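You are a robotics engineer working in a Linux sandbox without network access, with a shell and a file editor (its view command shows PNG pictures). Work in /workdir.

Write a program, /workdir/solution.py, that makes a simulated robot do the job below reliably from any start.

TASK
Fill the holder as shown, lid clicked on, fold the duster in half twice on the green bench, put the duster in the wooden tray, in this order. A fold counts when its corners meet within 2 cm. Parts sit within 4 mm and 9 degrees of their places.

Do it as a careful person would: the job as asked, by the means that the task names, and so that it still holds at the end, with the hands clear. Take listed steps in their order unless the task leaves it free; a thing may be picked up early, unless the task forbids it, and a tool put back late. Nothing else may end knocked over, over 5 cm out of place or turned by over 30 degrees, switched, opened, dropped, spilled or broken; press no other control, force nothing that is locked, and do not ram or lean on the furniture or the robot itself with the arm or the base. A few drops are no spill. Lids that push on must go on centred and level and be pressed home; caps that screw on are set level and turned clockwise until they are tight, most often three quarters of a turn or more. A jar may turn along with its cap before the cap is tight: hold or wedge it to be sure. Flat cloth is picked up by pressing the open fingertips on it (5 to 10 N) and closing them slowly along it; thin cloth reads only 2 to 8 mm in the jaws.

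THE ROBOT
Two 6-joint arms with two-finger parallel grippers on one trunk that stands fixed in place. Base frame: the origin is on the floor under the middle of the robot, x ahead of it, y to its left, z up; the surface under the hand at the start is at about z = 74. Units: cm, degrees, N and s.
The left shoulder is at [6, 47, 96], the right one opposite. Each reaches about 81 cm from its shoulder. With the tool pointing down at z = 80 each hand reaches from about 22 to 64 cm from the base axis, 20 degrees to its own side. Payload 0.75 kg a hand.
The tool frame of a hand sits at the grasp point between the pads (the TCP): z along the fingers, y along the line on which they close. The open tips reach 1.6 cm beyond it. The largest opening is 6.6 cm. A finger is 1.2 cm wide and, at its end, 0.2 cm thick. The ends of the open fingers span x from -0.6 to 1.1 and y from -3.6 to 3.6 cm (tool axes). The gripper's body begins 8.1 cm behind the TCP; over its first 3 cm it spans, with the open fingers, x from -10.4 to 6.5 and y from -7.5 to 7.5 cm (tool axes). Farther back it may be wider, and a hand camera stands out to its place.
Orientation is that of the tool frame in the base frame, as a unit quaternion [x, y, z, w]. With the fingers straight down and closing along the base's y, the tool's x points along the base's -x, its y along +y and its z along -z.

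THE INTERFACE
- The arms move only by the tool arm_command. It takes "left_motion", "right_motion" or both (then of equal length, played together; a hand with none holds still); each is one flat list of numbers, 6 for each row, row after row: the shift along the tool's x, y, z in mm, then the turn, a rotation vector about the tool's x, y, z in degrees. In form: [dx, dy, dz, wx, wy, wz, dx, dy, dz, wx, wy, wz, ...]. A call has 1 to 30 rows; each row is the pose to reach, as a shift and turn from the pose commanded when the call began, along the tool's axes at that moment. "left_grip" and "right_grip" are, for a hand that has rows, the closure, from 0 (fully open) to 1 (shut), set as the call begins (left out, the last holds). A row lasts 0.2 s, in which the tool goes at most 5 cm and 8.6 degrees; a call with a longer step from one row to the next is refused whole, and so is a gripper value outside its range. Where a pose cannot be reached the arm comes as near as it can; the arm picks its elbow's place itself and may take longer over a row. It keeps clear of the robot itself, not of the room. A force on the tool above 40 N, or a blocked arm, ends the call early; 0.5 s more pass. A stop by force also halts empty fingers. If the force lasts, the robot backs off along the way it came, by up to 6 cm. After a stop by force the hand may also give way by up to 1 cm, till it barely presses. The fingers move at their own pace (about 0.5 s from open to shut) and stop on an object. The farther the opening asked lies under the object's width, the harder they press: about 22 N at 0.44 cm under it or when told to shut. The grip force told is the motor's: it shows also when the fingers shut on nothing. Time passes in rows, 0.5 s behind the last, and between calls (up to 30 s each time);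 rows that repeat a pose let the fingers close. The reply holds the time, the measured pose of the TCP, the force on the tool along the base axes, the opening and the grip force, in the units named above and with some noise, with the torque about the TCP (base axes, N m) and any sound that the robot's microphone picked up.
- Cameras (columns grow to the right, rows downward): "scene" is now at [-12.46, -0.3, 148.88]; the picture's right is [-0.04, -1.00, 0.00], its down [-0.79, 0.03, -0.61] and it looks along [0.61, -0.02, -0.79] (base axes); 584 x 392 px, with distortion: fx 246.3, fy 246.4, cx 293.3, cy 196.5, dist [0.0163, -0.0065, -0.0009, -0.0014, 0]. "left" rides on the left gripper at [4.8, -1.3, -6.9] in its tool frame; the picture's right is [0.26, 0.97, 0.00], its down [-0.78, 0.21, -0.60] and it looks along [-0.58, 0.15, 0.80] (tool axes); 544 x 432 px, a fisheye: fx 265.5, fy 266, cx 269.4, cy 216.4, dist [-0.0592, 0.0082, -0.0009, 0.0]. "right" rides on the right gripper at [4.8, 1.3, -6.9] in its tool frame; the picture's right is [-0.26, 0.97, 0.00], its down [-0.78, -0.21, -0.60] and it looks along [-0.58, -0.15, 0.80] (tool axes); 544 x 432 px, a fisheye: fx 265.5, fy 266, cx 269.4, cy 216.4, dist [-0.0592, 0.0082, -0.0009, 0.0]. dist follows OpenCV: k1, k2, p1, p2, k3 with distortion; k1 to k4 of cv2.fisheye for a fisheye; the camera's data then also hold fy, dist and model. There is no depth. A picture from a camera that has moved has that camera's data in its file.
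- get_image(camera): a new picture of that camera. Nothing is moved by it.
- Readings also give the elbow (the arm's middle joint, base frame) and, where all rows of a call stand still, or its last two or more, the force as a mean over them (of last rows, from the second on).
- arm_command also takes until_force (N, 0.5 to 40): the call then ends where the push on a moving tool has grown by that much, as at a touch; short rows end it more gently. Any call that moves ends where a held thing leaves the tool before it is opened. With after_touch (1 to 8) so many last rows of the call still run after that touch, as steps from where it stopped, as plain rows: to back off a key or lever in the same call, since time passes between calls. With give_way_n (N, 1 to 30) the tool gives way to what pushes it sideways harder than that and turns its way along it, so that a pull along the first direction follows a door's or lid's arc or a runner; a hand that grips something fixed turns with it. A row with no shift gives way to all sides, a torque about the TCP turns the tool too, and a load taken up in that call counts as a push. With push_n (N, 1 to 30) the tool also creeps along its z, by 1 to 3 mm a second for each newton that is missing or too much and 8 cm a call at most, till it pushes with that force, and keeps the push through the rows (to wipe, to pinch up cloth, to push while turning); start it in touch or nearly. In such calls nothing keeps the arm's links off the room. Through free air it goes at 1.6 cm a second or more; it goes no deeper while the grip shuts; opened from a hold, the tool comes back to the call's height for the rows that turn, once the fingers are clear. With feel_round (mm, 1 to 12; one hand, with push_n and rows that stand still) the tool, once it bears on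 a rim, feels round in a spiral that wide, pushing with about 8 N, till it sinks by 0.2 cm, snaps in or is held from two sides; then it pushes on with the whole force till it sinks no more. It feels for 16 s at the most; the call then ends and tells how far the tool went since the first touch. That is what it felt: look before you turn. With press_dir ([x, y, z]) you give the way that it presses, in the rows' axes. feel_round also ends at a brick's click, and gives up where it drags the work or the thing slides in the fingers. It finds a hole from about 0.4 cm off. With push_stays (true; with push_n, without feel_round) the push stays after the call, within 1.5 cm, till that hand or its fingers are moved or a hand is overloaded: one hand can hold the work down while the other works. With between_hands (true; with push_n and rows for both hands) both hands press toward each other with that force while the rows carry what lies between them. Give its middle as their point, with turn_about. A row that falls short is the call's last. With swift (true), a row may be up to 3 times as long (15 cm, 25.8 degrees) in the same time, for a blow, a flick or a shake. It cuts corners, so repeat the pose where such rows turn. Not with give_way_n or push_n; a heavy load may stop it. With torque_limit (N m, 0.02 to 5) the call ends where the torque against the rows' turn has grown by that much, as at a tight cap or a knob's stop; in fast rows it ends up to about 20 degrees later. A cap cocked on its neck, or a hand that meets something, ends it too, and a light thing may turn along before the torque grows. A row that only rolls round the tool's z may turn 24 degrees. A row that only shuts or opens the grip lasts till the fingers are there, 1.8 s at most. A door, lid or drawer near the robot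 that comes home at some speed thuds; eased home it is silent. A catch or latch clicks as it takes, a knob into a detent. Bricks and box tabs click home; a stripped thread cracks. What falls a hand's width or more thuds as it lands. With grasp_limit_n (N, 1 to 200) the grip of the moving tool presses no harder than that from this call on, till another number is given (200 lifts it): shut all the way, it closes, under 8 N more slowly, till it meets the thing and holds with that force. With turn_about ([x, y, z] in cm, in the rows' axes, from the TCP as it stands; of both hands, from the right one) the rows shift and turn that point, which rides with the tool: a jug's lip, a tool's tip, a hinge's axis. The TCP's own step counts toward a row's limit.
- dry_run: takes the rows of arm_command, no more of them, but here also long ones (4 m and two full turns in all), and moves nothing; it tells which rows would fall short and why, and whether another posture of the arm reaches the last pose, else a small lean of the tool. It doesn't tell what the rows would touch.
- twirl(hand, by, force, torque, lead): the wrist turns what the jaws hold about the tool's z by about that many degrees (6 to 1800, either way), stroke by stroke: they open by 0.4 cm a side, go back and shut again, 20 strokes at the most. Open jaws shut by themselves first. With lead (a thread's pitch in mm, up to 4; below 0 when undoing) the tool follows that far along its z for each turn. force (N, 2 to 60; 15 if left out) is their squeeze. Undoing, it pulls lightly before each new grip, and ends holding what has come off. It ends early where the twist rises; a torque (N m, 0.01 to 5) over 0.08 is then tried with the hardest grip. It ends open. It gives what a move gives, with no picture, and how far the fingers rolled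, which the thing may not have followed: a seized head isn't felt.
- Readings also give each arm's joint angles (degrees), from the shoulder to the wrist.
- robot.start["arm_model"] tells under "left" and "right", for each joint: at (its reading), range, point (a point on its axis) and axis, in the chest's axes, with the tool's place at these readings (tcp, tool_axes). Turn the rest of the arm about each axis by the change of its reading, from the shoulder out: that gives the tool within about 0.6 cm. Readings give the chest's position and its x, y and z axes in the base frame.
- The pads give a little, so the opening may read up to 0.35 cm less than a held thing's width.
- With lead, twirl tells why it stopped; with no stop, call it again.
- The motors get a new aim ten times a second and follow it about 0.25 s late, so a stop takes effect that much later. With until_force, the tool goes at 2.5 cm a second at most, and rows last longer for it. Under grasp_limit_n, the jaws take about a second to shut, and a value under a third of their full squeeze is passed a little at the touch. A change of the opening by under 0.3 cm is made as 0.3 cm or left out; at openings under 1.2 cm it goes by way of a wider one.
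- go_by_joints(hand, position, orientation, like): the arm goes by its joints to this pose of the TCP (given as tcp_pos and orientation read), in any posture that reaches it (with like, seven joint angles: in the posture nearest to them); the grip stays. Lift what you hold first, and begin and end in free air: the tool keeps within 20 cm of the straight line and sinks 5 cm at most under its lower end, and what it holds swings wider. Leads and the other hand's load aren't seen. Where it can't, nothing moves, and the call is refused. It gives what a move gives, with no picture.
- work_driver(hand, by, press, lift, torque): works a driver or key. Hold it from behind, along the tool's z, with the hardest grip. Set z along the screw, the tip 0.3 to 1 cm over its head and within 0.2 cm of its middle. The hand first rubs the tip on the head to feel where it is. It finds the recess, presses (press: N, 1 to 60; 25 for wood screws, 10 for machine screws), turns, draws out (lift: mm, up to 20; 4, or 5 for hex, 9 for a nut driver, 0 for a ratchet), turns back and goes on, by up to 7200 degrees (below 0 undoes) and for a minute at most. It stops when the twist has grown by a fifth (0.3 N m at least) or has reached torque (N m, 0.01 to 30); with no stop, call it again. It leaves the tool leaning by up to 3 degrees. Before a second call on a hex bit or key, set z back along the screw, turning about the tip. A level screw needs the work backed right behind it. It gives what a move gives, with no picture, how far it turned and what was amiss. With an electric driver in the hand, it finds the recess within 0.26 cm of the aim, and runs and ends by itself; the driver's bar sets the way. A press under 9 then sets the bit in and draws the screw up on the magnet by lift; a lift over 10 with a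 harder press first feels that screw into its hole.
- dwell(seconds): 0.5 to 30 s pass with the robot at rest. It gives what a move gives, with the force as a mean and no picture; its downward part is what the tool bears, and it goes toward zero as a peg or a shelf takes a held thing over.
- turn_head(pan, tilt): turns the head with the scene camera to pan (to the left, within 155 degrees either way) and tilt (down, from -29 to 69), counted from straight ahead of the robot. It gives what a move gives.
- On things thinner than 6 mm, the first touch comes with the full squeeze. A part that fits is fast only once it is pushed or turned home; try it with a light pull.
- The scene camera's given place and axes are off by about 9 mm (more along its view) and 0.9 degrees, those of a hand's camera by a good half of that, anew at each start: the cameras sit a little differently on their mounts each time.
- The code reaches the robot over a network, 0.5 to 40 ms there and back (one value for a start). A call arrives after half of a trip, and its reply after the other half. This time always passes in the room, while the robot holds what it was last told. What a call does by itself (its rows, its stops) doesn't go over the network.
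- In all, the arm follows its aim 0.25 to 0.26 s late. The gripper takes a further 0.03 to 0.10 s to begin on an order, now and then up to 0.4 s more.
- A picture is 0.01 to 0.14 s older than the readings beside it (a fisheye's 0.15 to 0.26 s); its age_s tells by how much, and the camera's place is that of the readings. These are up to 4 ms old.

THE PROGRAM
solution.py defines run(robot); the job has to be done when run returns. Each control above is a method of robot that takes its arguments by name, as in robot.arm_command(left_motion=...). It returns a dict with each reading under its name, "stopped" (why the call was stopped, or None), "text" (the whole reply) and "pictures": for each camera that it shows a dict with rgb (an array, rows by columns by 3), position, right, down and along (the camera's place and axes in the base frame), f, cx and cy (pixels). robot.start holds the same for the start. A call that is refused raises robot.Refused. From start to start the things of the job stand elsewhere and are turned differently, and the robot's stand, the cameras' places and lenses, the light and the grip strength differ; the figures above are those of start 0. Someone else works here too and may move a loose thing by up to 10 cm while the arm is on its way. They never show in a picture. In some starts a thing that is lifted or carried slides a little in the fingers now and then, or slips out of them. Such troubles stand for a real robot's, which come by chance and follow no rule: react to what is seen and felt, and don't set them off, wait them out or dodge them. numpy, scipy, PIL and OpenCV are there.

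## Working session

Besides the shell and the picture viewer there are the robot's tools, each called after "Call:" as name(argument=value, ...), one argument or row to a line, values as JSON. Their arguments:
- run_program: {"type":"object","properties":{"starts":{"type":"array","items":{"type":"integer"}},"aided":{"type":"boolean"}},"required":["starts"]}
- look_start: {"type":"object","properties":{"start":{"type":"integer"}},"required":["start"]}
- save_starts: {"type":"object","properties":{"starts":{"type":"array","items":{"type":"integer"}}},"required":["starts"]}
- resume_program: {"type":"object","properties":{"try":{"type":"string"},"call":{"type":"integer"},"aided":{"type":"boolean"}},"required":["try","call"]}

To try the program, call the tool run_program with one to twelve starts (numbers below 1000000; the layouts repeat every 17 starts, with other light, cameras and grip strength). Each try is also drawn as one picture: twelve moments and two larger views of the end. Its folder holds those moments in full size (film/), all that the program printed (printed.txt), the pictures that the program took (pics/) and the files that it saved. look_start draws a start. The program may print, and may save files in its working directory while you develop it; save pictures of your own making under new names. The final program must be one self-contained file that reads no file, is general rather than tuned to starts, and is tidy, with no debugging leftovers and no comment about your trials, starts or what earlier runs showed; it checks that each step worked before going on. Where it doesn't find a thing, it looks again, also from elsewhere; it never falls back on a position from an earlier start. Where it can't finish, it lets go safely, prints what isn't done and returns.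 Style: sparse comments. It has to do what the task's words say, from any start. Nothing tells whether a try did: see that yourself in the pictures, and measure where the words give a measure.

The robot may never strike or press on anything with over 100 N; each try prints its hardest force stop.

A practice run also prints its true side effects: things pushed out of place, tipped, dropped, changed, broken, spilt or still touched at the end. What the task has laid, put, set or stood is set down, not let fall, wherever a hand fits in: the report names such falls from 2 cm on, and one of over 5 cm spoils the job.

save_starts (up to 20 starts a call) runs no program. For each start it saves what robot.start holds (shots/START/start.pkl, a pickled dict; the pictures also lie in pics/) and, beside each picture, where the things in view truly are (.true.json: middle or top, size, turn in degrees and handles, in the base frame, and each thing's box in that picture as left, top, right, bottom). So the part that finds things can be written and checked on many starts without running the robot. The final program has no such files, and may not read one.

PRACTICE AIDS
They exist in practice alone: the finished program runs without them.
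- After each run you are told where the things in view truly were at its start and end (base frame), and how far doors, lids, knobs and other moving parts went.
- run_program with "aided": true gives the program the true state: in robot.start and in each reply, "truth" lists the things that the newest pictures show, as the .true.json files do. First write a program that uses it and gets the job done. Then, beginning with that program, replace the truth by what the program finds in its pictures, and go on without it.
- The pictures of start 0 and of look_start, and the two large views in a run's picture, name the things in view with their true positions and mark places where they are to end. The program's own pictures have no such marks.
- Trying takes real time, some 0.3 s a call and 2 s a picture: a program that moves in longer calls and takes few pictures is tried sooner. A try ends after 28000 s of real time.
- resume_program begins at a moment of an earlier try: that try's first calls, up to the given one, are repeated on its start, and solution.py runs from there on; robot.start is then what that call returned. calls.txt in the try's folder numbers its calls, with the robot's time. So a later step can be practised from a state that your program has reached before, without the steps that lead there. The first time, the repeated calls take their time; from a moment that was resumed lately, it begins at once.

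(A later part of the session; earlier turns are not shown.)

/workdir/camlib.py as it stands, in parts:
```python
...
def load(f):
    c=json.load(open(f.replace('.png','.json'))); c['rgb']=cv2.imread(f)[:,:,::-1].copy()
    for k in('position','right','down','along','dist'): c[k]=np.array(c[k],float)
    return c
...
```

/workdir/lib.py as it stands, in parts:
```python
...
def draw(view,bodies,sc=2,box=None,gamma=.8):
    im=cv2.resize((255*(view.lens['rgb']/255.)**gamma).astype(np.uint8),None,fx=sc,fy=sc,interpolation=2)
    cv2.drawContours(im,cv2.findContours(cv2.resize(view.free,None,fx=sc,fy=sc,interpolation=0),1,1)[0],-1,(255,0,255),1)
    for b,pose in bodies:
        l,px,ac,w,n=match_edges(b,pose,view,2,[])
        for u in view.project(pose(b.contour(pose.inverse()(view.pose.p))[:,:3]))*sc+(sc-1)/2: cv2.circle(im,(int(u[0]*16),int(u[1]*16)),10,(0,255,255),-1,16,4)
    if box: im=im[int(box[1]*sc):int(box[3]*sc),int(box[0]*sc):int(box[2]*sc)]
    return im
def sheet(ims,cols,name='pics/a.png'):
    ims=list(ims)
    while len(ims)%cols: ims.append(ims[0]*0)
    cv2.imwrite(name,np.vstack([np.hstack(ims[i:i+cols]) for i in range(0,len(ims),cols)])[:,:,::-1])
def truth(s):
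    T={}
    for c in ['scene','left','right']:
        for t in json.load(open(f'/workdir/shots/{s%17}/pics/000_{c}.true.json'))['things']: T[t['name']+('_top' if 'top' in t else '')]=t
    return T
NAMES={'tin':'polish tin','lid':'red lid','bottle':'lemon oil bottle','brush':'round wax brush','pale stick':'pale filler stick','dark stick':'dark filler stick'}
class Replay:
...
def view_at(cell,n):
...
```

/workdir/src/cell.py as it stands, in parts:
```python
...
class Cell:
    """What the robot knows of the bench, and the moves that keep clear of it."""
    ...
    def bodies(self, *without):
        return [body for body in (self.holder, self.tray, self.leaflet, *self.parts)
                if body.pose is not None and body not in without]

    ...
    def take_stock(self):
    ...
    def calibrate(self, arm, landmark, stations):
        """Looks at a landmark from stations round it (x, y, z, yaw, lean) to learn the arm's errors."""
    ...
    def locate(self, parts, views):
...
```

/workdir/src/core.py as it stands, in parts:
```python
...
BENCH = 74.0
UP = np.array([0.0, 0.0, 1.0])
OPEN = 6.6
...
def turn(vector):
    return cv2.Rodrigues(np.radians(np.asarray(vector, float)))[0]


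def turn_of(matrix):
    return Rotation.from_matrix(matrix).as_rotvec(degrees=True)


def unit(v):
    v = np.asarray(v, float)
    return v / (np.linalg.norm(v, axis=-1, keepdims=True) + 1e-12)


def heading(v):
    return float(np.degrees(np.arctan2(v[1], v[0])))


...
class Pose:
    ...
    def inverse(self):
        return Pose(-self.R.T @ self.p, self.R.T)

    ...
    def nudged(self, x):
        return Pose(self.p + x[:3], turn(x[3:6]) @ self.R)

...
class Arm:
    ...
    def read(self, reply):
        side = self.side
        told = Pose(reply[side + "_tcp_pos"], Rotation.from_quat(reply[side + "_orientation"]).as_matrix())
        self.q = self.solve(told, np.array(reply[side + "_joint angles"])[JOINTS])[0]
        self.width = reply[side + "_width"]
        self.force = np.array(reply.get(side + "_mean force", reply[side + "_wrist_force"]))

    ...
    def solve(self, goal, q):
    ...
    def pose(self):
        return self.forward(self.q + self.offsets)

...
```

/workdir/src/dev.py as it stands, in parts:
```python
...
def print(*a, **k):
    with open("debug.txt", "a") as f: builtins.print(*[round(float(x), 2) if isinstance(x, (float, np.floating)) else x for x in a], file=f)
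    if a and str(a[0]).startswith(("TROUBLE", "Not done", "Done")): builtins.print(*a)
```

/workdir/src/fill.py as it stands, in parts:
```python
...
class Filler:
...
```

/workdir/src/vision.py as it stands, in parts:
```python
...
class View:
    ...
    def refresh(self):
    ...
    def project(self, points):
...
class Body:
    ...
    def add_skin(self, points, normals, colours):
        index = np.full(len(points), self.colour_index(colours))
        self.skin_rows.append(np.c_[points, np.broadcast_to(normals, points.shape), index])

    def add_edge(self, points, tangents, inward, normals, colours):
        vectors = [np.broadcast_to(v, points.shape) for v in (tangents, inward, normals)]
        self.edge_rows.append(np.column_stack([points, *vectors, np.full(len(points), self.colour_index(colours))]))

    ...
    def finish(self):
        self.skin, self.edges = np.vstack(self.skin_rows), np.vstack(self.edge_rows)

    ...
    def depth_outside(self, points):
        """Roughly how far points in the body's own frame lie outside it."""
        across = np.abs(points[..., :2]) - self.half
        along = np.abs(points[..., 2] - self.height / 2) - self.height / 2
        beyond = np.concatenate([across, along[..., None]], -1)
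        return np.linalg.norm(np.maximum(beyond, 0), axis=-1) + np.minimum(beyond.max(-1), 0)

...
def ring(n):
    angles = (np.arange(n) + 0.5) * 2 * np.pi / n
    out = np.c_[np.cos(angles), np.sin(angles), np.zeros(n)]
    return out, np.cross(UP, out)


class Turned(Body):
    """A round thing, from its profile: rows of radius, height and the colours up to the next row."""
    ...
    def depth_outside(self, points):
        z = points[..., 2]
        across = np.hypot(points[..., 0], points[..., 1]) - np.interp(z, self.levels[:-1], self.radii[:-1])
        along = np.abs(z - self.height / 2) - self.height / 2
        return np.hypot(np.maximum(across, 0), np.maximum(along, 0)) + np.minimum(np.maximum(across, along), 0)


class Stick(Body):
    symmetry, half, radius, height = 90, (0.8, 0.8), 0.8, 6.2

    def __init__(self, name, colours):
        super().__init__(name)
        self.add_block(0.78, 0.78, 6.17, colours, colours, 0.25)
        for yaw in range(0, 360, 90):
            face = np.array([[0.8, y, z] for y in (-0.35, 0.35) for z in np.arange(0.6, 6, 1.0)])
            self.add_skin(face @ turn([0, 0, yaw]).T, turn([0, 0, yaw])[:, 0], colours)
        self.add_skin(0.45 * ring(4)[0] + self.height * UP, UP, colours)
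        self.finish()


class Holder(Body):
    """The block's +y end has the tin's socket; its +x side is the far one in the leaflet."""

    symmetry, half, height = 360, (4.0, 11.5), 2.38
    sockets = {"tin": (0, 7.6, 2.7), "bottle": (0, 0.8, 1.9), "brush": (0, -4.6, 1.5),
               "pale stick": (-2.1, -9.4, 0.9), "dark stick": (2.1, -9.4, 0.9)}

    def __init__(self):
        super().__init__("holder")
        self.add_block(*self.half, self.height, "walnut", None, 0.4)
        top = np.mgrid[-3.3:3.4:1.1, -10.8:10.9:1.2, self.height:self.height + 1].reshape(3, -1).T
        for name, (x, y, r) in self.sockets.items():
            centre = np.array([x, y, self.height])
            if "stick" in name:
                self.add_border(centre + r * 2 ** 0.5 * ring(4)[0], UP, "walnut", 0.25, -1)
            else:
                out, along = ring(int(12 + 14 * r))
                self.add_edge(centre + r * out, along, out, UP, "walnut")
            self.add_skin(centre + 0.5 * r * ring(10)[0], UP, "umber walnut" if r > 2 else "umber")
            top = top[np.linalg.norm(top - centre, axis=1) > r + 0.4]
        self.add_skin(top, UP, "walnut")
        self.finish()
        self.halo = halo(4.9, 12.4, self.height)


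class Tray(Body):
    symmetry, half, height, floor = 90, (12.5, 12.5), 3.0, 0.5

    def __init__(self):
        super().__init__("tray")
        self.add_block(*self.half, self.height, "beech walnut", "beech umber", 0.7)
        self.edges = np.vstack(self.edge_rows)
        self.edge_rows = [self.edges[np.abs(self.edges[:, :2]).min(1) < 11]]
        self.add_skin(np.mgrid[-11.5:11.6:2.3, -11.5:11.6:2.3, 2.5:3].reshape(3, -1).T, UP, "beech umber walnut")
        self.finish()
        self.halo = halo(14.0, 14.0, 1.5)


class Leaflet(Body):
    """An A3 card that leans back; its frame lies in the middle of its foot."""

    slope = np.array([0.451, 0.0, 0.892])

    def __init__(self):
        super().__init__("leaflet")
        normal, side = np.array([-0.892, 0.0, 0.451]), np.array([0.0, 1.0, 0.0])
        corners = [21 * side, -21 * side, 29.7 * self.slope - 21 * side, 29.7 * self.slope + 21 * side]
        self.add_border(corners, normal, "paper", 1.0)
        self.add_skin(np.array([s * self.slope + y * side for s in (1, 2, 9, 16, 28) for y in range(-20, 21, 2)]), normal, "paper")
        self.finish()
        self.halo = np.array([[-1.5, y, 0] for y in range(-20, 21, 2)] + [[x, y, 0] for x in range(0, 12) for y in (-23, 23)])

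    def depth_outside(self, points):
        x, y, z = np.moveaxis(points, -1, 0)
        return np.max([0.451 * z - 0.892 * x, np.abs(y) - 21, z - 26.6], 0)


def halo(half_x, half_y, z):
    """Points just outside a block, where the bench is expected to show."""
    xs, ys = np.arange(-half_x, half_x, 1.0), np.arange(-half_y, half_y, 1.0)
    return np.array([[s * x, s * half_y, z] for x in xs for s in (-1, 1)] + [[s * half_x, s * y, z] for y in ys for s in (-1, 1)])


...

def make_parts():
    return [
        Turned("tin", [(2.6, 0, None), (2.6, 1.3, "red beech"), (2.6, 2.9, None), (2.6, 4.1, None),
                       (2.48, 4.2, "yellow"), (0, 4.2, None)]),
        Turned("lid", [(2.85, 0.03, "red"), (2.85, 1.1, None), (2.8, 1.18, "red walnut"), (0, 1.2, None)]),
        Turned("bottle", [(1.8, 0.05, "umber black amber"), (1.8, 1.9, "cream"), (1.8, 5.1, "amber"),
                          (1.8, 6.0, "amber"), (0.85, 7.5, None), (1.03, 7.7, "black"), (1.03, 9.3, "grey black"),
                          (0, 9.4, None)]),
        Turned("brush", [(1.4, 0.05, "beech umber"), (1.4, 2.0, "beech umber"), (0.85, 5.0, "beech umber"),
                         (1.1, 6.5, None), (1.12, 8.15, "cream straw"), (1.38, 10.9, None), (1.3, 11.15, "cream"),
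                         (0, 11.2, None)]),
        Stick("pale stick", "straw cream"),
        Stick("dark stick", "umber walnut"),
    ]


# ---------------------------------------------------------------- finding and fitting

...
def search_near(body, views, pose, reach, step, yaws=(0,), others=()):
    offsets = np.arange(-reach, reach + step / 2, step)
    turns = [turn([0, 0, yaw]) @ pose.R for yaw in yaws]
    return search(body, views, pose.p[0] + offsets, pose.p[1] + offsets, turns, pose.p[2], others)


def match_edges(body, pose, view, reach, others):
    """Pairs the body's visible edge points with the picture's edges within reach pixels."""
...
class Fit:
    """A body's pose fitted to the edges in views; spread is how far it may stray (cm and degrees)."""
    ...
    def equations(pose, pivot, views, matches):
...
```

View /workdir/pics/a.png

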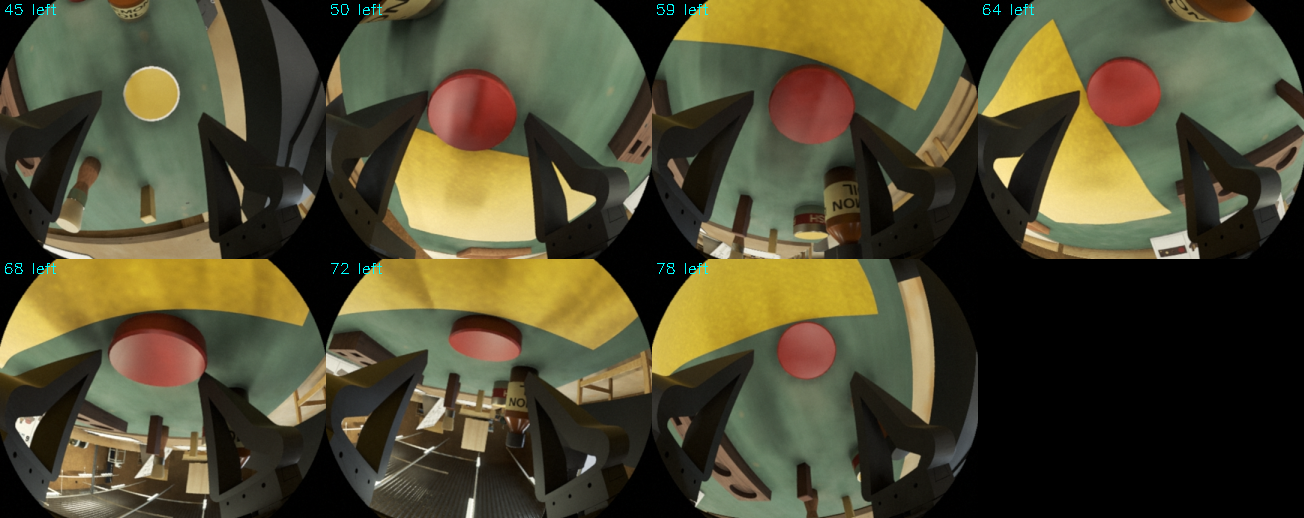

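```bash
cd /workdir && cat > t12.py <<'E'
from lib import *
def load12():
    c=Cell(Replay('runs/012_start12'));c.take_stock();f=Filler(c)
    V=c.calibrate(f.arm,c.holder,[(-8, 0, 26, 0, -20), (-10, 12, 22, -20, -10), (-20, 0, 20, 0, 0), (-10, -12, 22, 20, -10),(-2, -4, 17, 80, 0), (-4, 4, 17, -60, 0)])
    c.calibrate(c.rig.right, c.tray, [(-4, 0, 26, 0, -10), (-4, 10, 22, -40, 0), (-4, -10, 22, 40, 0), (0, 4, 20, -90, 0), (-16, 0, 16, 0, 15), (-14, 0, 8, 30, 0), (5, 0, 9, 0, 0), (0, 5, 9, 90, 0)])
    c.locate(c.parts,V)
    return c,f,V
if __name__=='__main__':
    c,f,V=load12();T=truth(12)
    print(c.holder.pose.p,heading(c.holder.pose.R[:,0]))
    for p in c.parts: print(p.name,p.pose.p[:2]-T[NAMES[p.name]]['centre'][:2])
    for name,n in pickle.load(open('runs/012_start12/tags.pkl','rb')):
        v=view_at(c,n);p=f.named[name]
        g=search_near(p,[v],p.pose,1,.2)[1]
        fit=Fit(p,[v],g,[.8,.8,.8,.01,.01,5 if p.symmetry else .01],(8,5,3,2,2),c.bodies(p,c.leaflet))
        print(name,n,round(fit.support,2),fit.expected,fit.pose.p-p.pose.p,fit.doubt[:3],v.q.round(0),round(heading(-v.tool.R[:,0])))
E
python t12.py
```

```text
holder 0.59 0.98 [50.46 31.   74.  ]
tray 0.57 0.82 [ 50.66 -45.39  74.  ]
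leaflet 0.72 0.87 [74.07 24.53 74.  ]
left 6 [ 0.91  0.16 -0.5  -2.65 -1.97 -4.75] [0.34 1.41 0.77 0.52 0.71 0.71 0.97 1.45]
right 6 [-0.43 -0.18 -0.26 -2.62  1.58 -2.61] [0.42 1.71 0.73 0.59 0.73 0.64 0.94 1.47 0.61 0.62 0.55 1.06 0.71 3.45]
  refine tin 0.77 0.84 453 [28.19 36.84 74.  ]
  refine lid 0.75 0.88 530 [32.69 19.61 74.  ]
  refine bottle 0.61 0.74 899 [27.57 26.88 74.01]
  refine brush 0.76 0.8 301 [39.38 44.43 74.  ]
  refine pale stick 0.85 0.96 396 [33.14 51.15 74.  ]
  refine dark stick 0.87 0.83 498 [38.03 35.88 74.  ]
[50.67 30.69 74.  ] -0.40095048536402333
tin [0.79 0.14]
lid [0.99 0.01]
bottle [0.87 0.08]
brush [0.78 0.33]
pale stick [0.74 0.15]
dark stick [0.83 0.18]
tin 41 0.6 78 [ 0.29 -0.41 -0.45] [0.02 0.02 0.04] [ 23.   3. 143.   2.  37. -10.] -40
tin 45 1.0 46 [-0.02 -0.   -0.89] [0.02 0.02 0.07] [ 10.   0. 139.  22.  49.  62.] 60
lid 50 0.71 80 [-0.39 -0.32  0.  ] [0.01 0.01 0.03] [ 44.  28. 113.   2.  41. -39.] -90
lid 59 0.67 73 [-0.38 -0.26  0.11] [0.01 0.03 0.03] [ 44.  27. 113.   3.  41. 140.] 90
lid 64 0.78 77 [-0.32 -0.33  0.06] [0.02 0.02 0.04] [ 44.  24. 113.   2.  45.  11.] -40
lid 68 0.25 91 [ 0.28  1.25 -0.49] [0.05 0.08 0.05] [ 57.  36. 103. -28.  62. 144.] 60
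lid 72 0.47 95 [-0.19  0.32  0.06] [0.02 0.07 0.03] [ 60.  48.  80. -23.  92. 156.] 80
lid 78 1.0 51 [-0.37 -0.31  0.17] [0.01 0.02 0.06] [ 36.  20. 115.  24.  47.  87.] 60
bottle 82 0.88 154 [-0.05 -0.22  0.14] [0.01 0.01 0.02] [ 41.  11. 132.   3.  39.  18.] -30
bottle 90 0.78 151 [-0.14 -0.07  0.16] [0.01 0.01 0.02] [ 41.  11. 132.   3.  39.  78.] 30
bottle 94 0.81 140 [-0.1  -0.12  0.16] [0.02 0.01 0.04] [ 41.   6. 131.   2.  45.   8.] -40
bottle 100 0.88 77 [-0.24 -0.06  0.11] [0.01 0.02 0.1 ] [ 30.   2. 132.  23.  50.  83.] 60
brush 106 0.62 122 [ 0.1  -0.66  0.08] [0.01 0.02 0.03] [  3.  12. 123.   3.  47. -81.] -90
brush 110 0.7 119 [ 0.13 -0.47  0.08] [0.02 0.02 0.03] [  3.  12. 123.   3.  47.  39.] 30
brush 114 0.71 114 [ 0.14 -0.56  0.07] [0.03 0.02 0.05] [  3.   9. 121.   3.  52. -31.] -40
brush 118 0.72 123 [ 0.12 -0.75  0.16] [0.02 0.03 0.02] [ -14.   11.  133.   53.   40. -109.] -60
brush 122 0.76 123 [ 0.24 -0.53  0.19] [0.03 0.01 0.01] [  9.   4. 144. -64.  13.  90.] 10
brush 128 0.79 118 [ 0.35 -0.78  0.27] [0.05 0.03 0.03] [ -19.   -0.  153.  104.   34. -136.] -30
brush 135 0.81 42 [ 0.06 -0.62  0.49] [0.02 0.02 0.09] [ -5.  11. 114.  16.  67.  54.] 60
pale stick 143 0.93 84 [ 0.13 -0.4   0.01] [0.01 0.04 0.06] [-11.   8. 137.   2.  37. -94.] -90
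pale stick 147 0.65 106 [ 0.56 -0.09 -0.45] [0.04 0.03 0.07] [-10.   9. 137.   2.  37.  27.] 30
pale stick 152 0.87 144 [ 0.26 -0.5  -0.25] [0.04 0.03 0.1 ] [-10.   3. 136.   2.  42. -44.] -40
pale stick 156 0.82 144 [ 0.31 -0.65  0.07] [0.02 0.04 0.03] [ -32.   12.  142.   54.   42. -129.] -60
pale stick 162 0.79 84 [-0.09 -0.61  0.25] [0.06 0.03 0.04] [  -4.    3.  157. -131.   14.  155.] 20
pale stick 167 0.83 144 [ 1.04  0.1  -0.21] [0.09 0.08 0.05] [ 24.   3. 162. -95.  43. 162.] 40
pale stick 175 0.96 24 [ 0.14 -0.43  0.38] [0.03 0.04 0.23] [-18.   6. 127.  15.  61.  41.] 60
dark stick 180 0.99 84 [-0.08 -0.46  0.02] [0.01 0.04 0.05] [ 18.  17. 123.   2.  42. -66.] -90
dark stick 184 0.56 84 [ 0.01 -0.39 -0.03] [0.04 0.04 0.08] [ 18.  17. 123.   3.  43.  54.] 30
dark stick 189 0.57 144 [ 0.05 -0.57 -0.26] [0.04 0.03 0.09] [ 18.  13. 122.   3.  47. -16.] -40
dark stick 194 0.85 84 [ 0.07 -0.36  0.22] [0.05 0.02 0.03] [ 28.  11. 141. -78.  21. 120.] 10
dark stick 203 0.67 144 [ 0.37 -0.73 -0.12] [0.06 0.04 0.03] [   7.    5.  158.  150.   31. -161.] -29
dark stick 209 0.6 24 [-0.06 -0.85  0.67] [0.03 0.05 0.34] [  8.  12. 117.  20.  59.  65.] 60
```

```bash
cd /workdir && cat > t13.py <<'E'
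from t12 import *
import io,contextlib
with contextlib.redirect_stdout(io.StringIO()): c,f,V=load12()
for v in V: v.refresh()
with contextlib.redirect_stdout(io.StringIO()): c.locate(c.parts,V)
ims=[]
for name,n in eval(sys.argv[1]):
    v=view_at(c,n);p=f.named[name]
    g=search_near(p,[v],p.pose,1,.2)[1]
    pose=Fit(p,[v],g,[.8,.8,.1,.01,.01,5 if p.symmetry else .01],(8,5,3,2,2),c.bodies(p,c.leaflet)).pose
    px=v.project(pose(p.skin[:,:3]));lo,hi=px.min(0),px.max(0);w=int((hi-lo).max()/2+22);u=(lo+hi)/2
    x,y=int(np.clip(u[0]-w,0,544-2*w)),int(np.clip(u[1]-w,0,432-2*w))
    ims.append(cv2.resize(draw(v,[(p,pose)],250/w,(x,y,x+2*w,y+2*w),gamma=.6),(500,500)))
sheet(ims,3)
E
python t13.py "[('tin',41),('lid',68),('bottle',82),('brush',118),('brush',122),('pale stick',156)]"
```

```text
(no output)
```

View /workdir/pics/a.png

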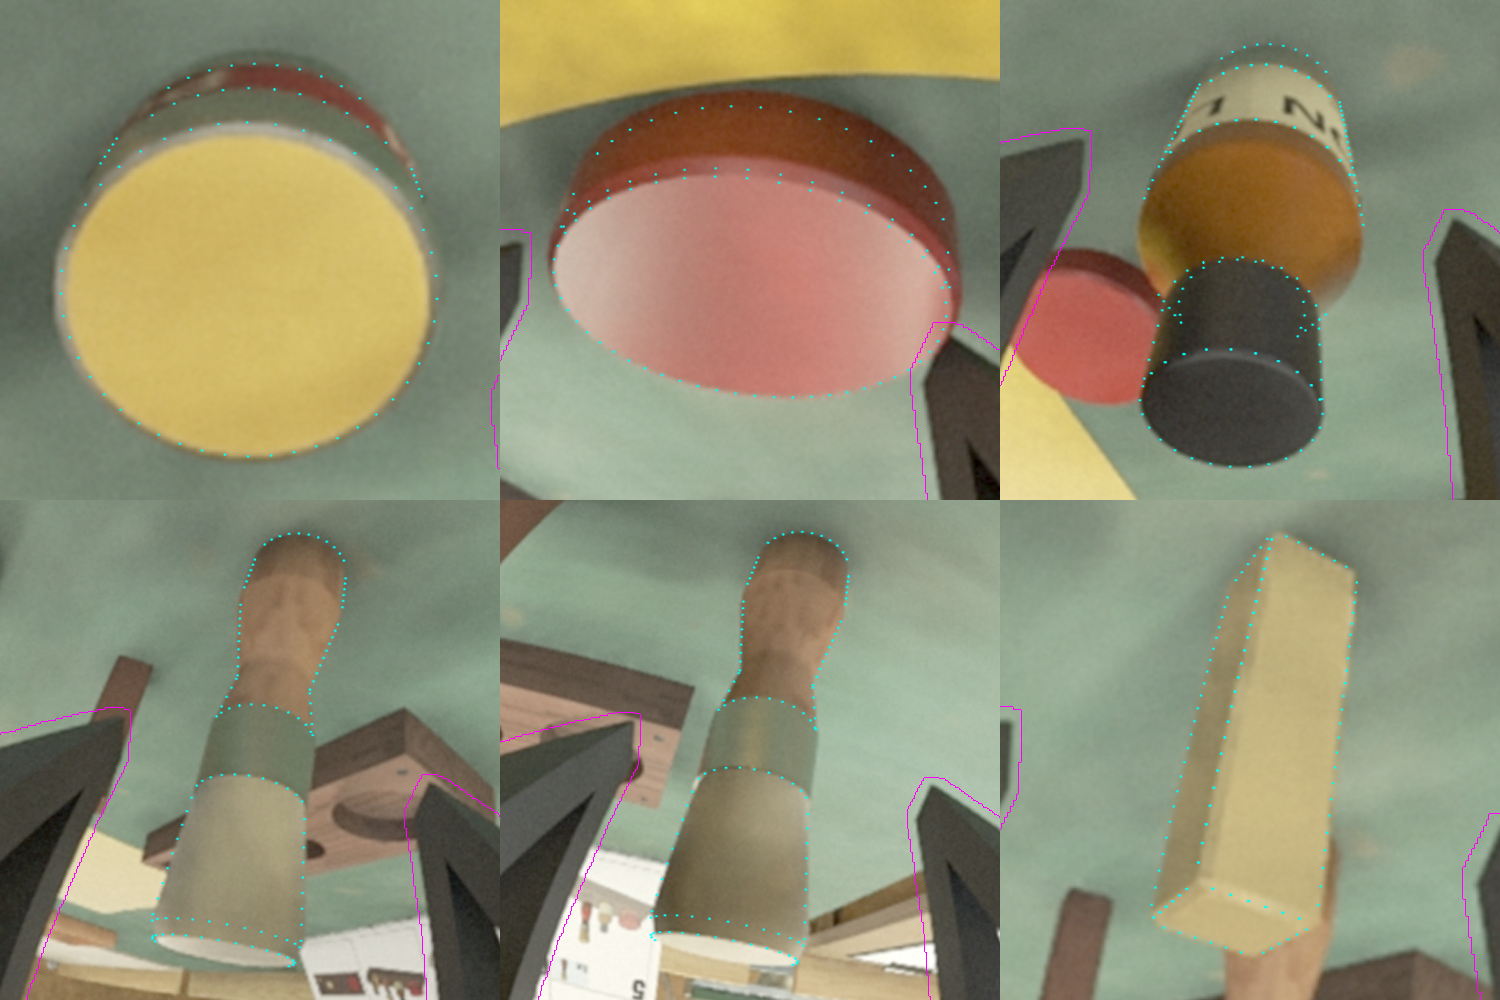

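```bash
cd /workdir && python - <<'E'
import re
s=open('src/vision.py').read()
a=s.index('class Stick(Body):');b=s.index('class Holder(Body):')
s=s[:a]+'''class Stick(Body):
    """A square bar with eased edges; only its outline is sharp enough to fit."""

    symmetry, half, radius, height = 90, (0.8, 0.8), 0.8, 6.2

    def __init__(self, name, colours, ease=0.15):
        super().__init__(name)
        self.ease = ease
        for yaw in range(0, 360, 90):
            R = turn([0, 0, yaw])
            face = np.array([[0.8, y, z] for y in (-0.35, 0.35) for z in np.arange(0.6, 6, 1.0)])
            self.add_skin(face @ R.T, R[:, 0], colours)
            half, top = 0.8 - ease, self.height - ease
            corner = np.array([[half, half, z] for z in np.arange(0.4, 5.9, 0.25)])
            self.add_edge(corner @ R.T, UP, R[:, 0], R[:, 1], colours)
            for z, normal in ((ease, -UP), (top, UP)):
                self.add_edge(np.array([[half, y, z] for y in np.linspace(-0.5, 0.5, 7)]) @ R.T, R[:, 1], R[:, 0], normal, colours)
        self.add_skin(0.45 * ring(4)[0] + self.height * UP, UP, colours)
        self.finish()

    def contour(self, eye):
        rows = self.edges
        ray = unit(eye - rows[:, :3])
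        outline = (ray * rows[:, 6:9]).sum(1) * (ray * rows[:, 9:12]).sum(1) < 0
        rows, out = rows[outline], unit(np.cross(rows[:, 3:6], ray))[outline]
        out *= np.sign((out * (rows[:, 6:9] + rows[:, 9:12])).sum(1))[:, None]
        return np.c_[rows[:, :3] + self.ease * out, rows[:, 3:6], -out, out, rows[:, 12]]


'''+s[b:]
open('src/vision.py','w').write(s)
E
cat > t14.py <<'E'
from t12 import *
import io,contextlib
with contextlib.redirect_stdout(io.StringIO()):
    c,f,V=load12()
    for v in V: v.refresh()
    c.locate(c.parts,V)
    c0=Cell(Replay('runs/011_start0'));c0.take_stock();f0=Filler(c0)
    V0=c0.calibrate(f0.arm,c0.holder,[(-8, 0, 26, 0, -20), (-10, 12, 22, -20, -10), (-20, 0, 20, 0, 0), (-10, -12, 22, 20, -10),(-2, -4, 17, 80, 0), (-4, 4, 17, -60, 0)]);c0.locate(c0.parts,V0)
tags=[(c,f,a,n) for a,n in pickle.load(open('runs/012_start12/tags.pkl','rb'))]+[(c0,f0,a,n) for a,n in (('tin',25),('tin',19),('lid',53),('brush',67),('dark stick',97),('bottle',90))]
M={'tin':(lambda t:Turned("tin",[(2.6,0,None),(2.6,t[0],"red beech"),(2.6,t[1],None),(2.6,t[2],None),(t[3],4.2,"yellow"),(0,4.2,None)]),[1.3,2.9,4.05,2.43]),
'lid':(lambda t:Turned("lid",[(2.85,t[2],"red"),(2.85,t[0],None),(t[1],1.2,"red walnut"),(0,1.2,None)]),[1.05,2.72,0.02]),
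'bottle':(lambda t:Turned("bottle",[(1.8,t[0],"umber black amber"),(1.8,t[1],"cream"),(1.8,t[2],"amber"),(1.8,t[3],"amber"),(0.85,7.5,None),(t[4],t[5],"black"),(t[4],9.33,None),(t[6],9.4,"grey black"),(0,9.4,None)]),[.05,1.9,5.1,6.0,1.03,7.7,.96]),
'brush':(lambda t:Turned("brush",[(t[0],t[1],"beech umber"),(1.4,t[2],"beech umber"),(t[3],t[4],"beech umber"),(t[5],t[6],None),(t[7],t[8],"cream straw"),(t[9],11.2,"cream"),(0,11.2,None)]),[1.4,.05,2,.85,5,1.1,6.5,1.12,8.15,1.38]),
'stick':(lambda t:Stick("stick","straw cream umber walnut",t[0]),[.15])}
ims=[]
for name,(mk,t0) in M.items():
    if len(sys.argv)>1 and name not in sys.argv: continue
    t0=np.array(t0,float);t=t0.copy();G=[]
    for cc,ff,a,n in tags:
        if name in a:
            v=view_at(cc,n);p=ff.named[a];g=search_near(p,[v],p.pose,.6,.15)[1];oth=cc.bodies(p,cc.leaflet)
            fits=[Fit(mk(t),[v],p.pose,[.4,.4,.15,.3,.3,5 if p.symmetry else .01],r,oth,start=s) for s in (g,p.pose) for r in((14,10,8,5,3,2),(6,4,3,2))]
            G.append([v,p.pose,max(fits,key=lambda x:x.support).pose,oth,n])
    for reach in(5,4,3,3,2,2,2):
        B=mk(t);Bs=[mk(t+1e-3*e) for e in np.eye(len(t))];k=len(t);N=k+6*len(G);H=np.zeros((N,N));b=np.zeros(N);out=[]
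        for i,(v,p0,p,oth,n) in enumerate(G):
            m=match_edges(B,p,v,reach,oth);J,r,w=Fit.equations(p,(0,0,0),[v],[m]);eye=p.inverse()(v.pose.p);Jt=[]
            for B2 in Bs:
                C=B2.contour(eye)[:,:3];d=np.linalg.norm(m[0][:,None]-C[None],axis=2);l=np.where(d.min(1)[:,None]<.01,C[d.argmin(1)],m[0])
                Jt.append((((v.project(p(l))-m[1])*m[2]).sum(1)-r)/1e-3)
            J=np.c_[np.array(Jt).T,J];W=w/(1+(r/max(.5,reach/4))**2);cI=np.r_[np.arange(k),k+6*i+np.arange(6)]
            H[np.ix_(cI,cI)]+=J.T@(J*W[:,None]);b[cI]+=J.T@(W*r)
            pw=1/np.square([.4,.4,.15,.3,.3,5 if B.symmetry else .01]);s=np.r_[p.p-p0.p,turn_of(p.R@p0.R.T)];j=k+6*i+np.arange(6);H[j,j]+=pw;b[j]+=pw*s
            out.append((n,round((abs(r)<1).sum()/m[4],2),round(np.median(abs(r)),2)))
        j=np.arange(k);H[j,j]+=1/.2**2;b[j]+=(t-t0)/.2**2
        x=-np.linalg.solve(H,b);t+=x[:k]
        for i,g in enumerate(G): g[2]=g[2].nudged(x[k+6*i:k+6*i+6])
    print(name,t.round(3).tolist(),np.sqrt(np.diag(np.linalg.inv(H)))[:k])
    for o,g in zip(out,G): print('  ',o[0],o[1],o[2],g[2].p-g[1].p,turn_of(g[2].R@g[1].R.T))
E
python t14.py
```

```text
tin [1.254, 2.89, 4.05, 2.343] [0.09 0.07 0.2  0.01]
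   41 0.88 0.14 [ 0.21 -0.02  0.12] [-0.    0.03 -0.  ]
   45 1.0 0.15 [ 0.12  0.07 -0.06] [-0.03  0.   -0.  ]
   25 0.96 0.16 [ 0.04 -0.04  0.12] [-0.06  0.02  0.  ]
   19 0.91 0.14 [0.01 0.   0.14] [-0.04  0.05  0.  ]
lid [1.015, 2.748, -0.106] [0.02 0.01 0.02]
   50 0.74 0.25 [ 0.05 -0.07  0.02] [0.13 0.06 0.  ]
   59 0.72 0.46 [0.06 0.09 0.09] [-0.06  0.03  0.  ]
   64 0.76 0.28 [ 0.13 -0.06  0.08] [ 0.01  0.03 -0.  ]
   68 0.98 0.25 [0.18 0.15 0.17] [-0.26 -0.19 -0.  ]
   72 0.89 0.23 [0.16 0.24 0.19] [-0.15 -0.32 -0.  ]
   78 1.0 0.15 [ 0.06 -0.07  0.39] [ 0.04 -0.01  0.  ]
   53 0.77 0.28 [-0.    0.05  0.13] [-0.08 -0.04  0.  ]
bottle [0.205, 1.947, 5.218, 6.018, 1.023, 7.811, 1.004] [0.09 0.06 0.03 0.06 0.01 0.02 0.01]
   82 0.82 0.24 [ 0.25 -0.01  0.07] [-0.07  0.06 -0.  ]
   90 0.78 0.25 [0.16 0.11 0.08] [-0.17  0.06  0.  ]
   94 0.88 0.26 [0.19 0.12 0.08] [ 0.17  0.12 -0.  ]
   100 0.92 0.37 [0.11 0.14 0.05] [-0.14 -0.17  0.  ]
   90 0.86 0.16 [ 0.06 -0.26 -0.01] [-0.27 -0.08  0.  ]
brush [1.383, 0.24, 2.357, 0.843, 5.045, 1.109, 6.586, 1.106, 8.223, 1.389] [0.02 0.07 0.06 0.01 0.06 0.02 0.04 0.01 0.02 0.01]
   106 0.63 0.27 [ 0.11 -0.28 -0.04] [0.05 0.31 0.  ]
   110 0.66 0.3 [ 0.16 -0.13 -0.02] [-0.12 -0.06  0.  ]
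   114 0.71 0.39 [ 0.15 -0.21 -0.07] [-0.18  0.24 -0.  ]
   118 0.81 0.29 [ 0.08 -0.32  0.14] [-0.18  0.32 -0.  ]
   122 0.8 0.23 [ 0.22 -0.19  0.17] [-0.31 -0.06 -0.  ]
   128 0.96 0.19 [ 0.25 -0.38  0.26] [-0.4   0.13  0.  ]
   135 0.98 0.16 [ 0.18 -0.17 -0.2 ] [-0.13 -0.11  0.  ]
   67 0.67 0.27 [-0.23 -0.04  0.05] [-0.07  0.01  0.  ]
stick [0.178] [0.02]
   143 1.0 0.14 [ 0.11 -0.05  0.1 ] [ 0.01  0.2  -1.04]
   147 1.0 0.13 [ 0.2  -0.1   0.16] [-0.25 -0.06 -1.43]
   152 1.0 0.14 [ 0.14 -0.1   0.13] [-0.15  0.22 -1.6 ]
   156 1.0 0.17 [ 0.25 -0.24  0.14] [-0.12  0.2  -2.04]
   162 0.99 0.13 [ 0.33 -0.14  0.14] [-0.32 -0.11 -2.56]
   167 0.99 0.16 [ 0.45 -0.13  0.22] [-0.26 -0.15  0.82]
   175 0.83 0.25 [ 0.2  -0.07  0.04] [-0.28 -0.13 -3.11]
   180 1.0 0.06 [ 0.07 -0.08  0.08] [ 0.1   0.18 -1.77]
   184 1.0 0.14 [ 0.16 -0.    0.09] [-0.24 -0.06 -0.83]
   189 1.0 0.09 [ 0.12 -0.09  0.07] [ 0.02  0.24 -0.99]
   194 0.88 0.1 [0.32 0.01 0.04] [-0.29 -0.08  2.89]
   203 0.83 0.25 [ 0.21 -0.18  0.11] [-0.15  0.14 -0.82]
   209 1.0 0.06 [ 0.1  -0.    0.03] [-0.12 -0.05 -0.36]
   97 0.99 0.09 [-0.02  0.06  0.15] [-0.05 -0.14  0.86]
```

```bash
cd /workdir && python - <<'E'
s=open('src/vision.py').read()
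a=s.index('\n\ndef make_parts():');b=s.index('# ---------------------------------------------------------------- finding and fitting')
s=s[:a]+'''
def make_parts():
    return [
        Turned("tin", [(2.6, 0, None), (2.6, 1.27, "red beech"), (2.6, 2.9, None), (2.6, 4.05, None),
                       (2.35, 4.2, "yellow"), (0, 4.2, None)]),
        Turned("lid", [(2.85, -0.05, "red"), (2.85, 1.04, None), (2.75, 1.2, "red walnut"), (0, 1.2, None)]),
        Turned("bottle", [(1.8, 0.15, "umber black amber"), (1.8, 1.95, "cream"), (1.8, 5.22, "amber"),
                          (1.8, 6.0, "amber"), (0.85, 7.5, None), (1.02, 7.8, "black"), (1.02, 9.35, None),
                          (1.0, 9.4, "grey black"), (0, 9.4, None)]),
        Turned("brush", [(1.38, 0.2, "beech umber"), (1.4, 2.35, "beech umber"), (0.84, 5.05, "beech umber"),
                         (1.11, 6.58, None), (1.11, 8.22, "cream straw"), (1.39, 11.2, "cream"), (0, 11.2, None)]),
        Stick("pale stick", "straw cream"),
        Stick("dark stick", "umber walnut"),
    ]


'''+s[b:]
s=s.replace('''    def __init__(self, name, colours, ease=0.15):
        super().__init__(name)
        self.ease = ease
''','''    def __init__(self, name, colours):
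        super().__init__(name)
''').replace('symmetry, half, radius, height = 90, (0.8, 0.8), 0.8, 6.2','symmetry, half, radius, height, ease = 90, (0.8, 0.8), 0.8, 6.2, 0.18')
s=s.replace('half, top = 0.8 - ease, self.height - ease','half, top = 0.8 - self.ease, self.height - self.ease').replace('((ease, -UP), (top, UP))','((self.ease, -UP), (top, UP))')
open('src/vision.py','w').write(s)
E
cat > t15.py <<'E'
from t12 import *
import io,contextlib
with contextlib.redirect_stdout(io.StringIO()): c,f,V=load12()
ns=[i+1 for i,l in enumerate(c.robot.log) if l[0]=='get_image' and l[1]['camera']=='right'];print(ns)
sheet([draw(view_at(c,n),[(c.tray,c.tray.pose)],1.4,gamma=.7) for n in (ns[0],ns[4],ns[5],ns[7])],2)
E
python t15.py
```

```text
[18, 20, 22, 25, 27, 29, 31, 33]
```

View /workdir/pics/a.png

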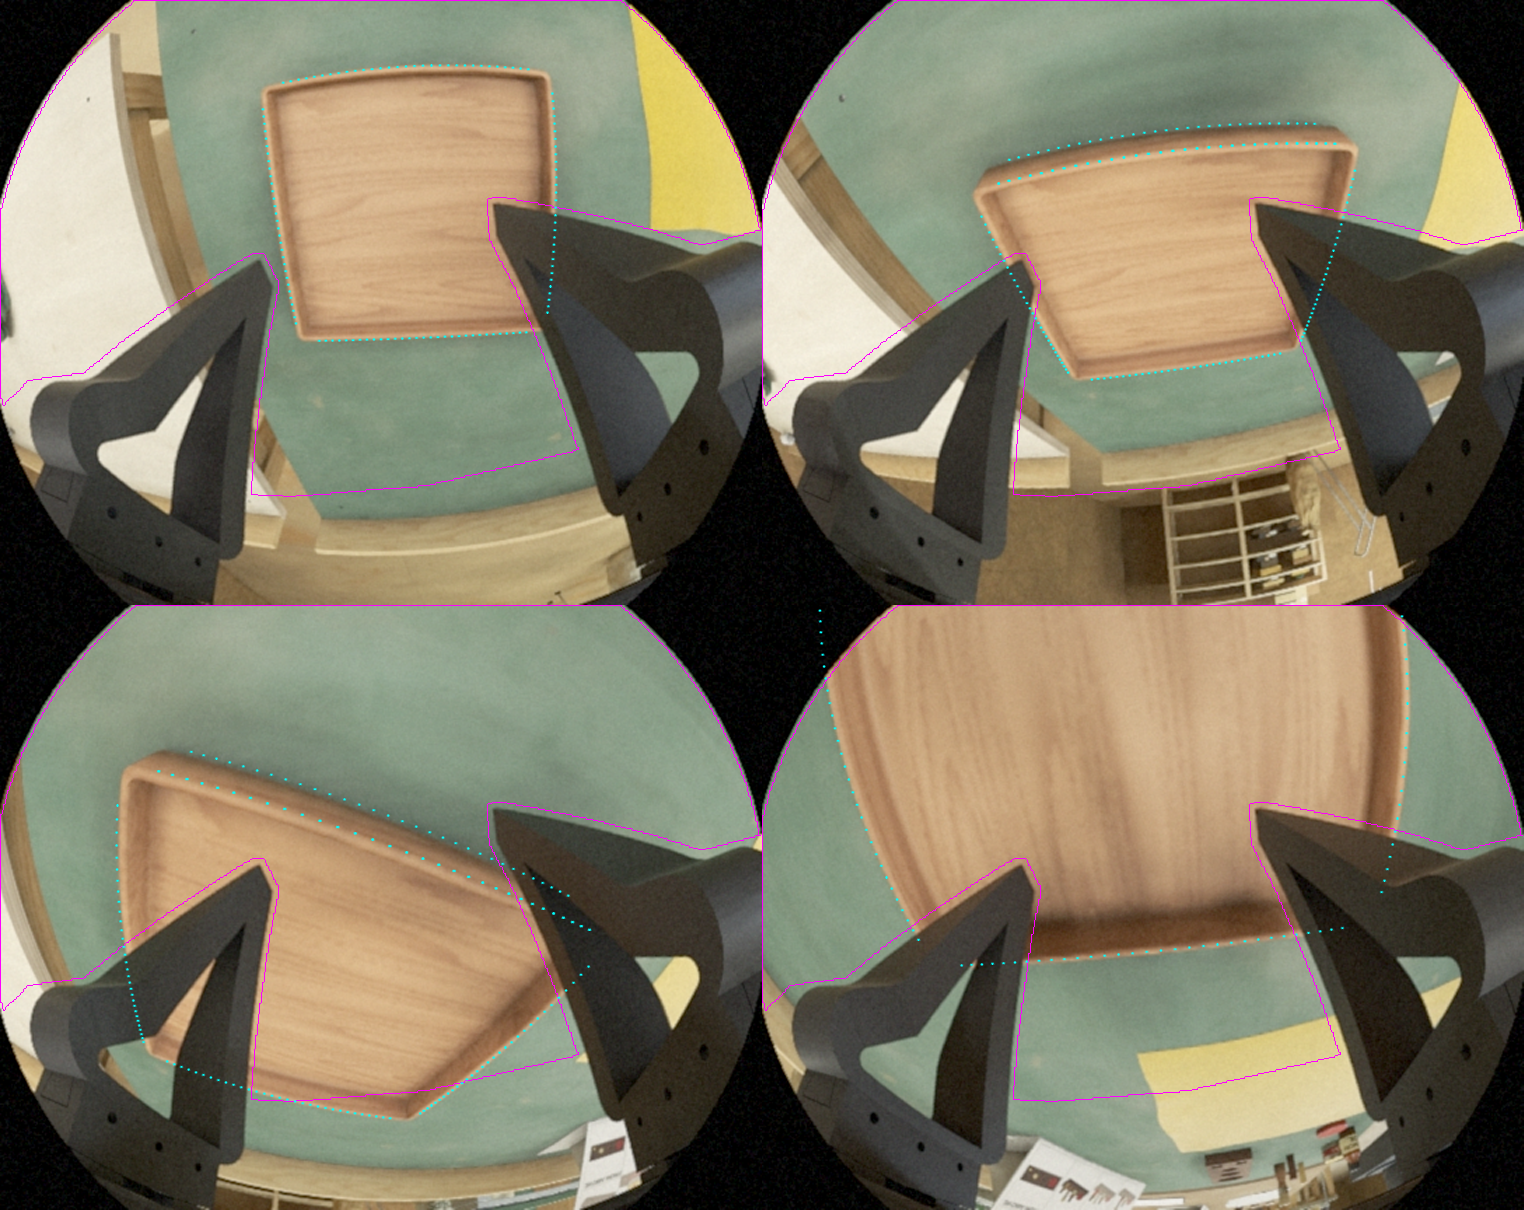

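```bash
cd /workdir && python - <<'E'
s=open('src/vision.py').read()
a=s.index('class Stick(Body):');b=s.index('class Holder(Body):')
s=s[:a]+'''class Eased(Body):
    """A square block with rounded edges, given by their centre lines; only its outline is sharp enough to fit."""

    symmetry = 90

    def add_rounds(self, points, tangent, faces, colours):
        for yaw in range(0, 360, 90):
            R = turn([0, 0, yaw])
            self.add_edge(np.array(points) @ R.T, R @ tangent, R @ faces[0], R @ faces[1], colours)

    def contour(self, eye):
        rows = self.edges
        ray = unit(eye - rows[:, :3])
        outline = (ray * rows[:, 6:9]).sum(1) * (ray * rows[:, 9:12]).sum(1) < 0
        rows, out = rows[outline], unit(np.cross(rows[:, 3:6], ray))[outline]
        out *= np.sign((out * (rows[:, 6:9] + rows[:, 9:12])).sum(1))[:, None]
        points = rows[:, :3] - self.depth_outside(rows[:, :3])[:, None] * out
        return np.c_[points, rows[:, 3:6], -out, out, rows[:, 12]]


class Stick(Eased):
    half, radius, height = (0.8, 0.8), 0.8, 6.2

    def __init__(self, name, colours):
        super().__init__(name)
        self.add_rounds([[0.62, 0.62, z] for z in np.arange(0.4, 5.9, 0.25)], UP, (AHEAD, LEFT), colours)
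        for z, face in ((0.18, -UP), (6.02, UP)):
            self.add_rounds([[0.62, y, z] for y in np.linspace(-0.5, 0.5, 7)], LEFT, (AHEAD, face), colours)
        side = np.array([[0.8, y, z] for y in (-0.35, 0.35) for z in np.arange(0.6, 6, 1.0)])
        for yaw in range(0, 360, 90):
            self.add_skin(side @ turn([0, 0, yaw]).T, turn([0, 0, yaw]) @ AHEAD, colours)
        self.add_skin(0.45 * ring(4)[0] + self.height * UP, UP, colours)
        self.finish()


'''+s[b:]
a=s.index('class Tray(Body):');b=s.index('class Leaflet(Body):')
s=s[:a]+'''class Tray(Eased):
    half, height, floor = (12.5, 12.5), 3.0, 0.5

    def __init__(self, t=(12.2, 2.7, 11.9, 0.5)):
        super().__init__("tray")
        for x, z, face in ((t[0], t[1], UP), (t[2], t[3], -UP)):
            self.add_rounds([[x, y, z] for y in np.linspace(-10.5, 10.5, 31)], LEFT, (AHEAD, face), "beech walnut umber")
        self.add_skin(np.mgrid[-11.5:11.6:2.3, -11.5:11.6:2.3, 2.5:3].reshape(3, -1).T, UP, "beech umber walnut")
        self.finish()
        self.halo = halo(14.0, 14.0, 1.5)


'''+s[b:]
open('src/vision.py','w').write(s)
s=open('src/core.py').read()
s=s.replace('UP = np.array([0.0, 0.0, 1.0])','AHEAD, LEFT, UP = np.eye(3)')
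open('src/core.py','w').write(s)
E
cat > t16.py <<'E'
from t12 import *
import io,contextlib
with contextlib.redirect_stdout(io.StringIO()) as o:
  try: c,f,V=load12()
  except Exception as e: print(e);sys.stderr.write(o.getvalue());raise
print(o.getvalue()[:600])
ns=[i+1 for i,l in enumerate(c.robot.log) if l[0]=='get_image' and l[1]['camera']=='right']
t0=np.array([12.2,2.65,11.9,.5]);t=t0.copy();G=[[view_at(c,n),c.tray.pose,c.tray.pose,[],n] for n in ns];mk=Tray
for reach in(8,5,4,3,3,2,2,2):
    B=mk(t);Bs=[mk(t+1e-3*e) for e in np.eye(len(t))];k=len(t);N=k+6*len(G);H=np.zeros((N,N));b=np.zeros(N);out=[]
    for i,(v,p0,p,oth,n) in enumerate(G):
        m=match_edges(B,p,v,reach,oth);J,r,w=Fit.equations(p,(0,0,0),[v],[m]);eye=p.inverse()(v.pose.p);Jt=[]
        for B2 in Bs:
            C=B2.contour(eye)[:,:3];d=np.linalg.norm(m[0][:,None]-C[None],axis=2);l=np.where(d.min(1)[:,None]<.01,C[d.argmin(1)],m[0])
            Jt.append((((v.project(p(l))-m[1])*m[2]).sum(1)-r)/1e-3)
        J=np.c_[np.array(Jt).T,J];W=w/(1+(r/max(.5,reach/4))**2);cI=np.r_[np.arange(k),k+6*i+np.arange(6)]
        H[np.ix_(cI,cI)]+=J.T@(J*W[:,None]);b[cI]+=J.T@(W*r)
        pw=1/np.square([.2,.2,.15,.3,.3,.3]);s=np.r_[p.p-p0.p,turn_of(p.R@p0.R.T)];j=k+6*i+np.arange(6);H[j,j]+=pw;b[j]+=pw*s
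        out.append((n,round((abs(r)<1).sum()/m[4],2),round(np.median(abs(r)),2)))
    j=np.arange(k);H[j,j]+=1/.2**2;b[j]+=(t-t0)/.2**2
    x=-np.linalg.solve(H,b);t+=x[:k]
    for i,g in enumerate(G): g[2]=g[2].nudged(x[k+6*i:k+6*i+6])
print(t.round(3).tolist(),np.sqrt(np.diag(np.linalg.inv(H)))[:k])
for o,g in zip(out,G): print('  ',o[0],o[1],o[2],g[2].p-g[1].p,turn_of(g[2].R@g[1].R.T))
E
python t16.py
```

```text
holder 0.59 0.98 [50.46 31.   74.  ]
tray 0.57 0.75 [ 50.4  -45.22  74.  ]
leaflet 0.72 0.87 [74.07 24.53 74.  ]
left 6 [ 1.19  0.15 -0.5  -2.66 -1.96 -4.81] [0.56 1.25 0.77 0.67 0.7  0.68 0.92 1.48]
right 6 [ 0.44  0.07 -0.34 -2.62  1.52 -2.38] [0.68 1.32 0.74 0.71 0.71 0.65 0.9  1.49 0.8  1.01 0.55 1.07 0.86 0.69]
  refine tin 0.83 0.65 443 [28.11 36.77 74.  ]
  refine lid 0.74 0.74 525 [32.5 19.5 74. ]
  refine bottle 0.6 0.82 894 [27.51 26.8  74.01]
  refine brush 0.77 0.87 305 [39.39 44.21 74.  ]
  refine pale stick 0.85 1.0 288 [33.13 51.02 74.  ]
  refine dark stick 0.86 0.94 378 [37.97
[12.254, 2.706, 11.925, 0.536] [0.15 0.07 0.13 0.14]
   18 1.0 0.08 [ 0.05 -0.07  0.03] [-0.03  0.01 -0.09]
   20 1.0 0.06 [0.06 0.04 0.01] [-0.   -0.    0.02]
   22 1.0 0.07 [ 0.04 -0.   -0.02] [-0.02 -0.01 -0.02]
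   25 1.0 0.08 [-0.05 -0.01  0.02] [ 0.18 -0.01  0.05]
   27 1.0 0.07 [-0.06  0.   -0.02] [-0.05  0.1   0.05]
   29 0.94 0.07 [ 0.04  0.06 -0.  ] [ 0.01 -0.06 -0.04]
   31 0.98 0.05 [ 0.09  0.06 -0.  ] [ 0.03 -0.06 -0.01]
   33 1.0 0.08 [-0.07  0.16  0.02] [0.07 0.04 0.  ]
```

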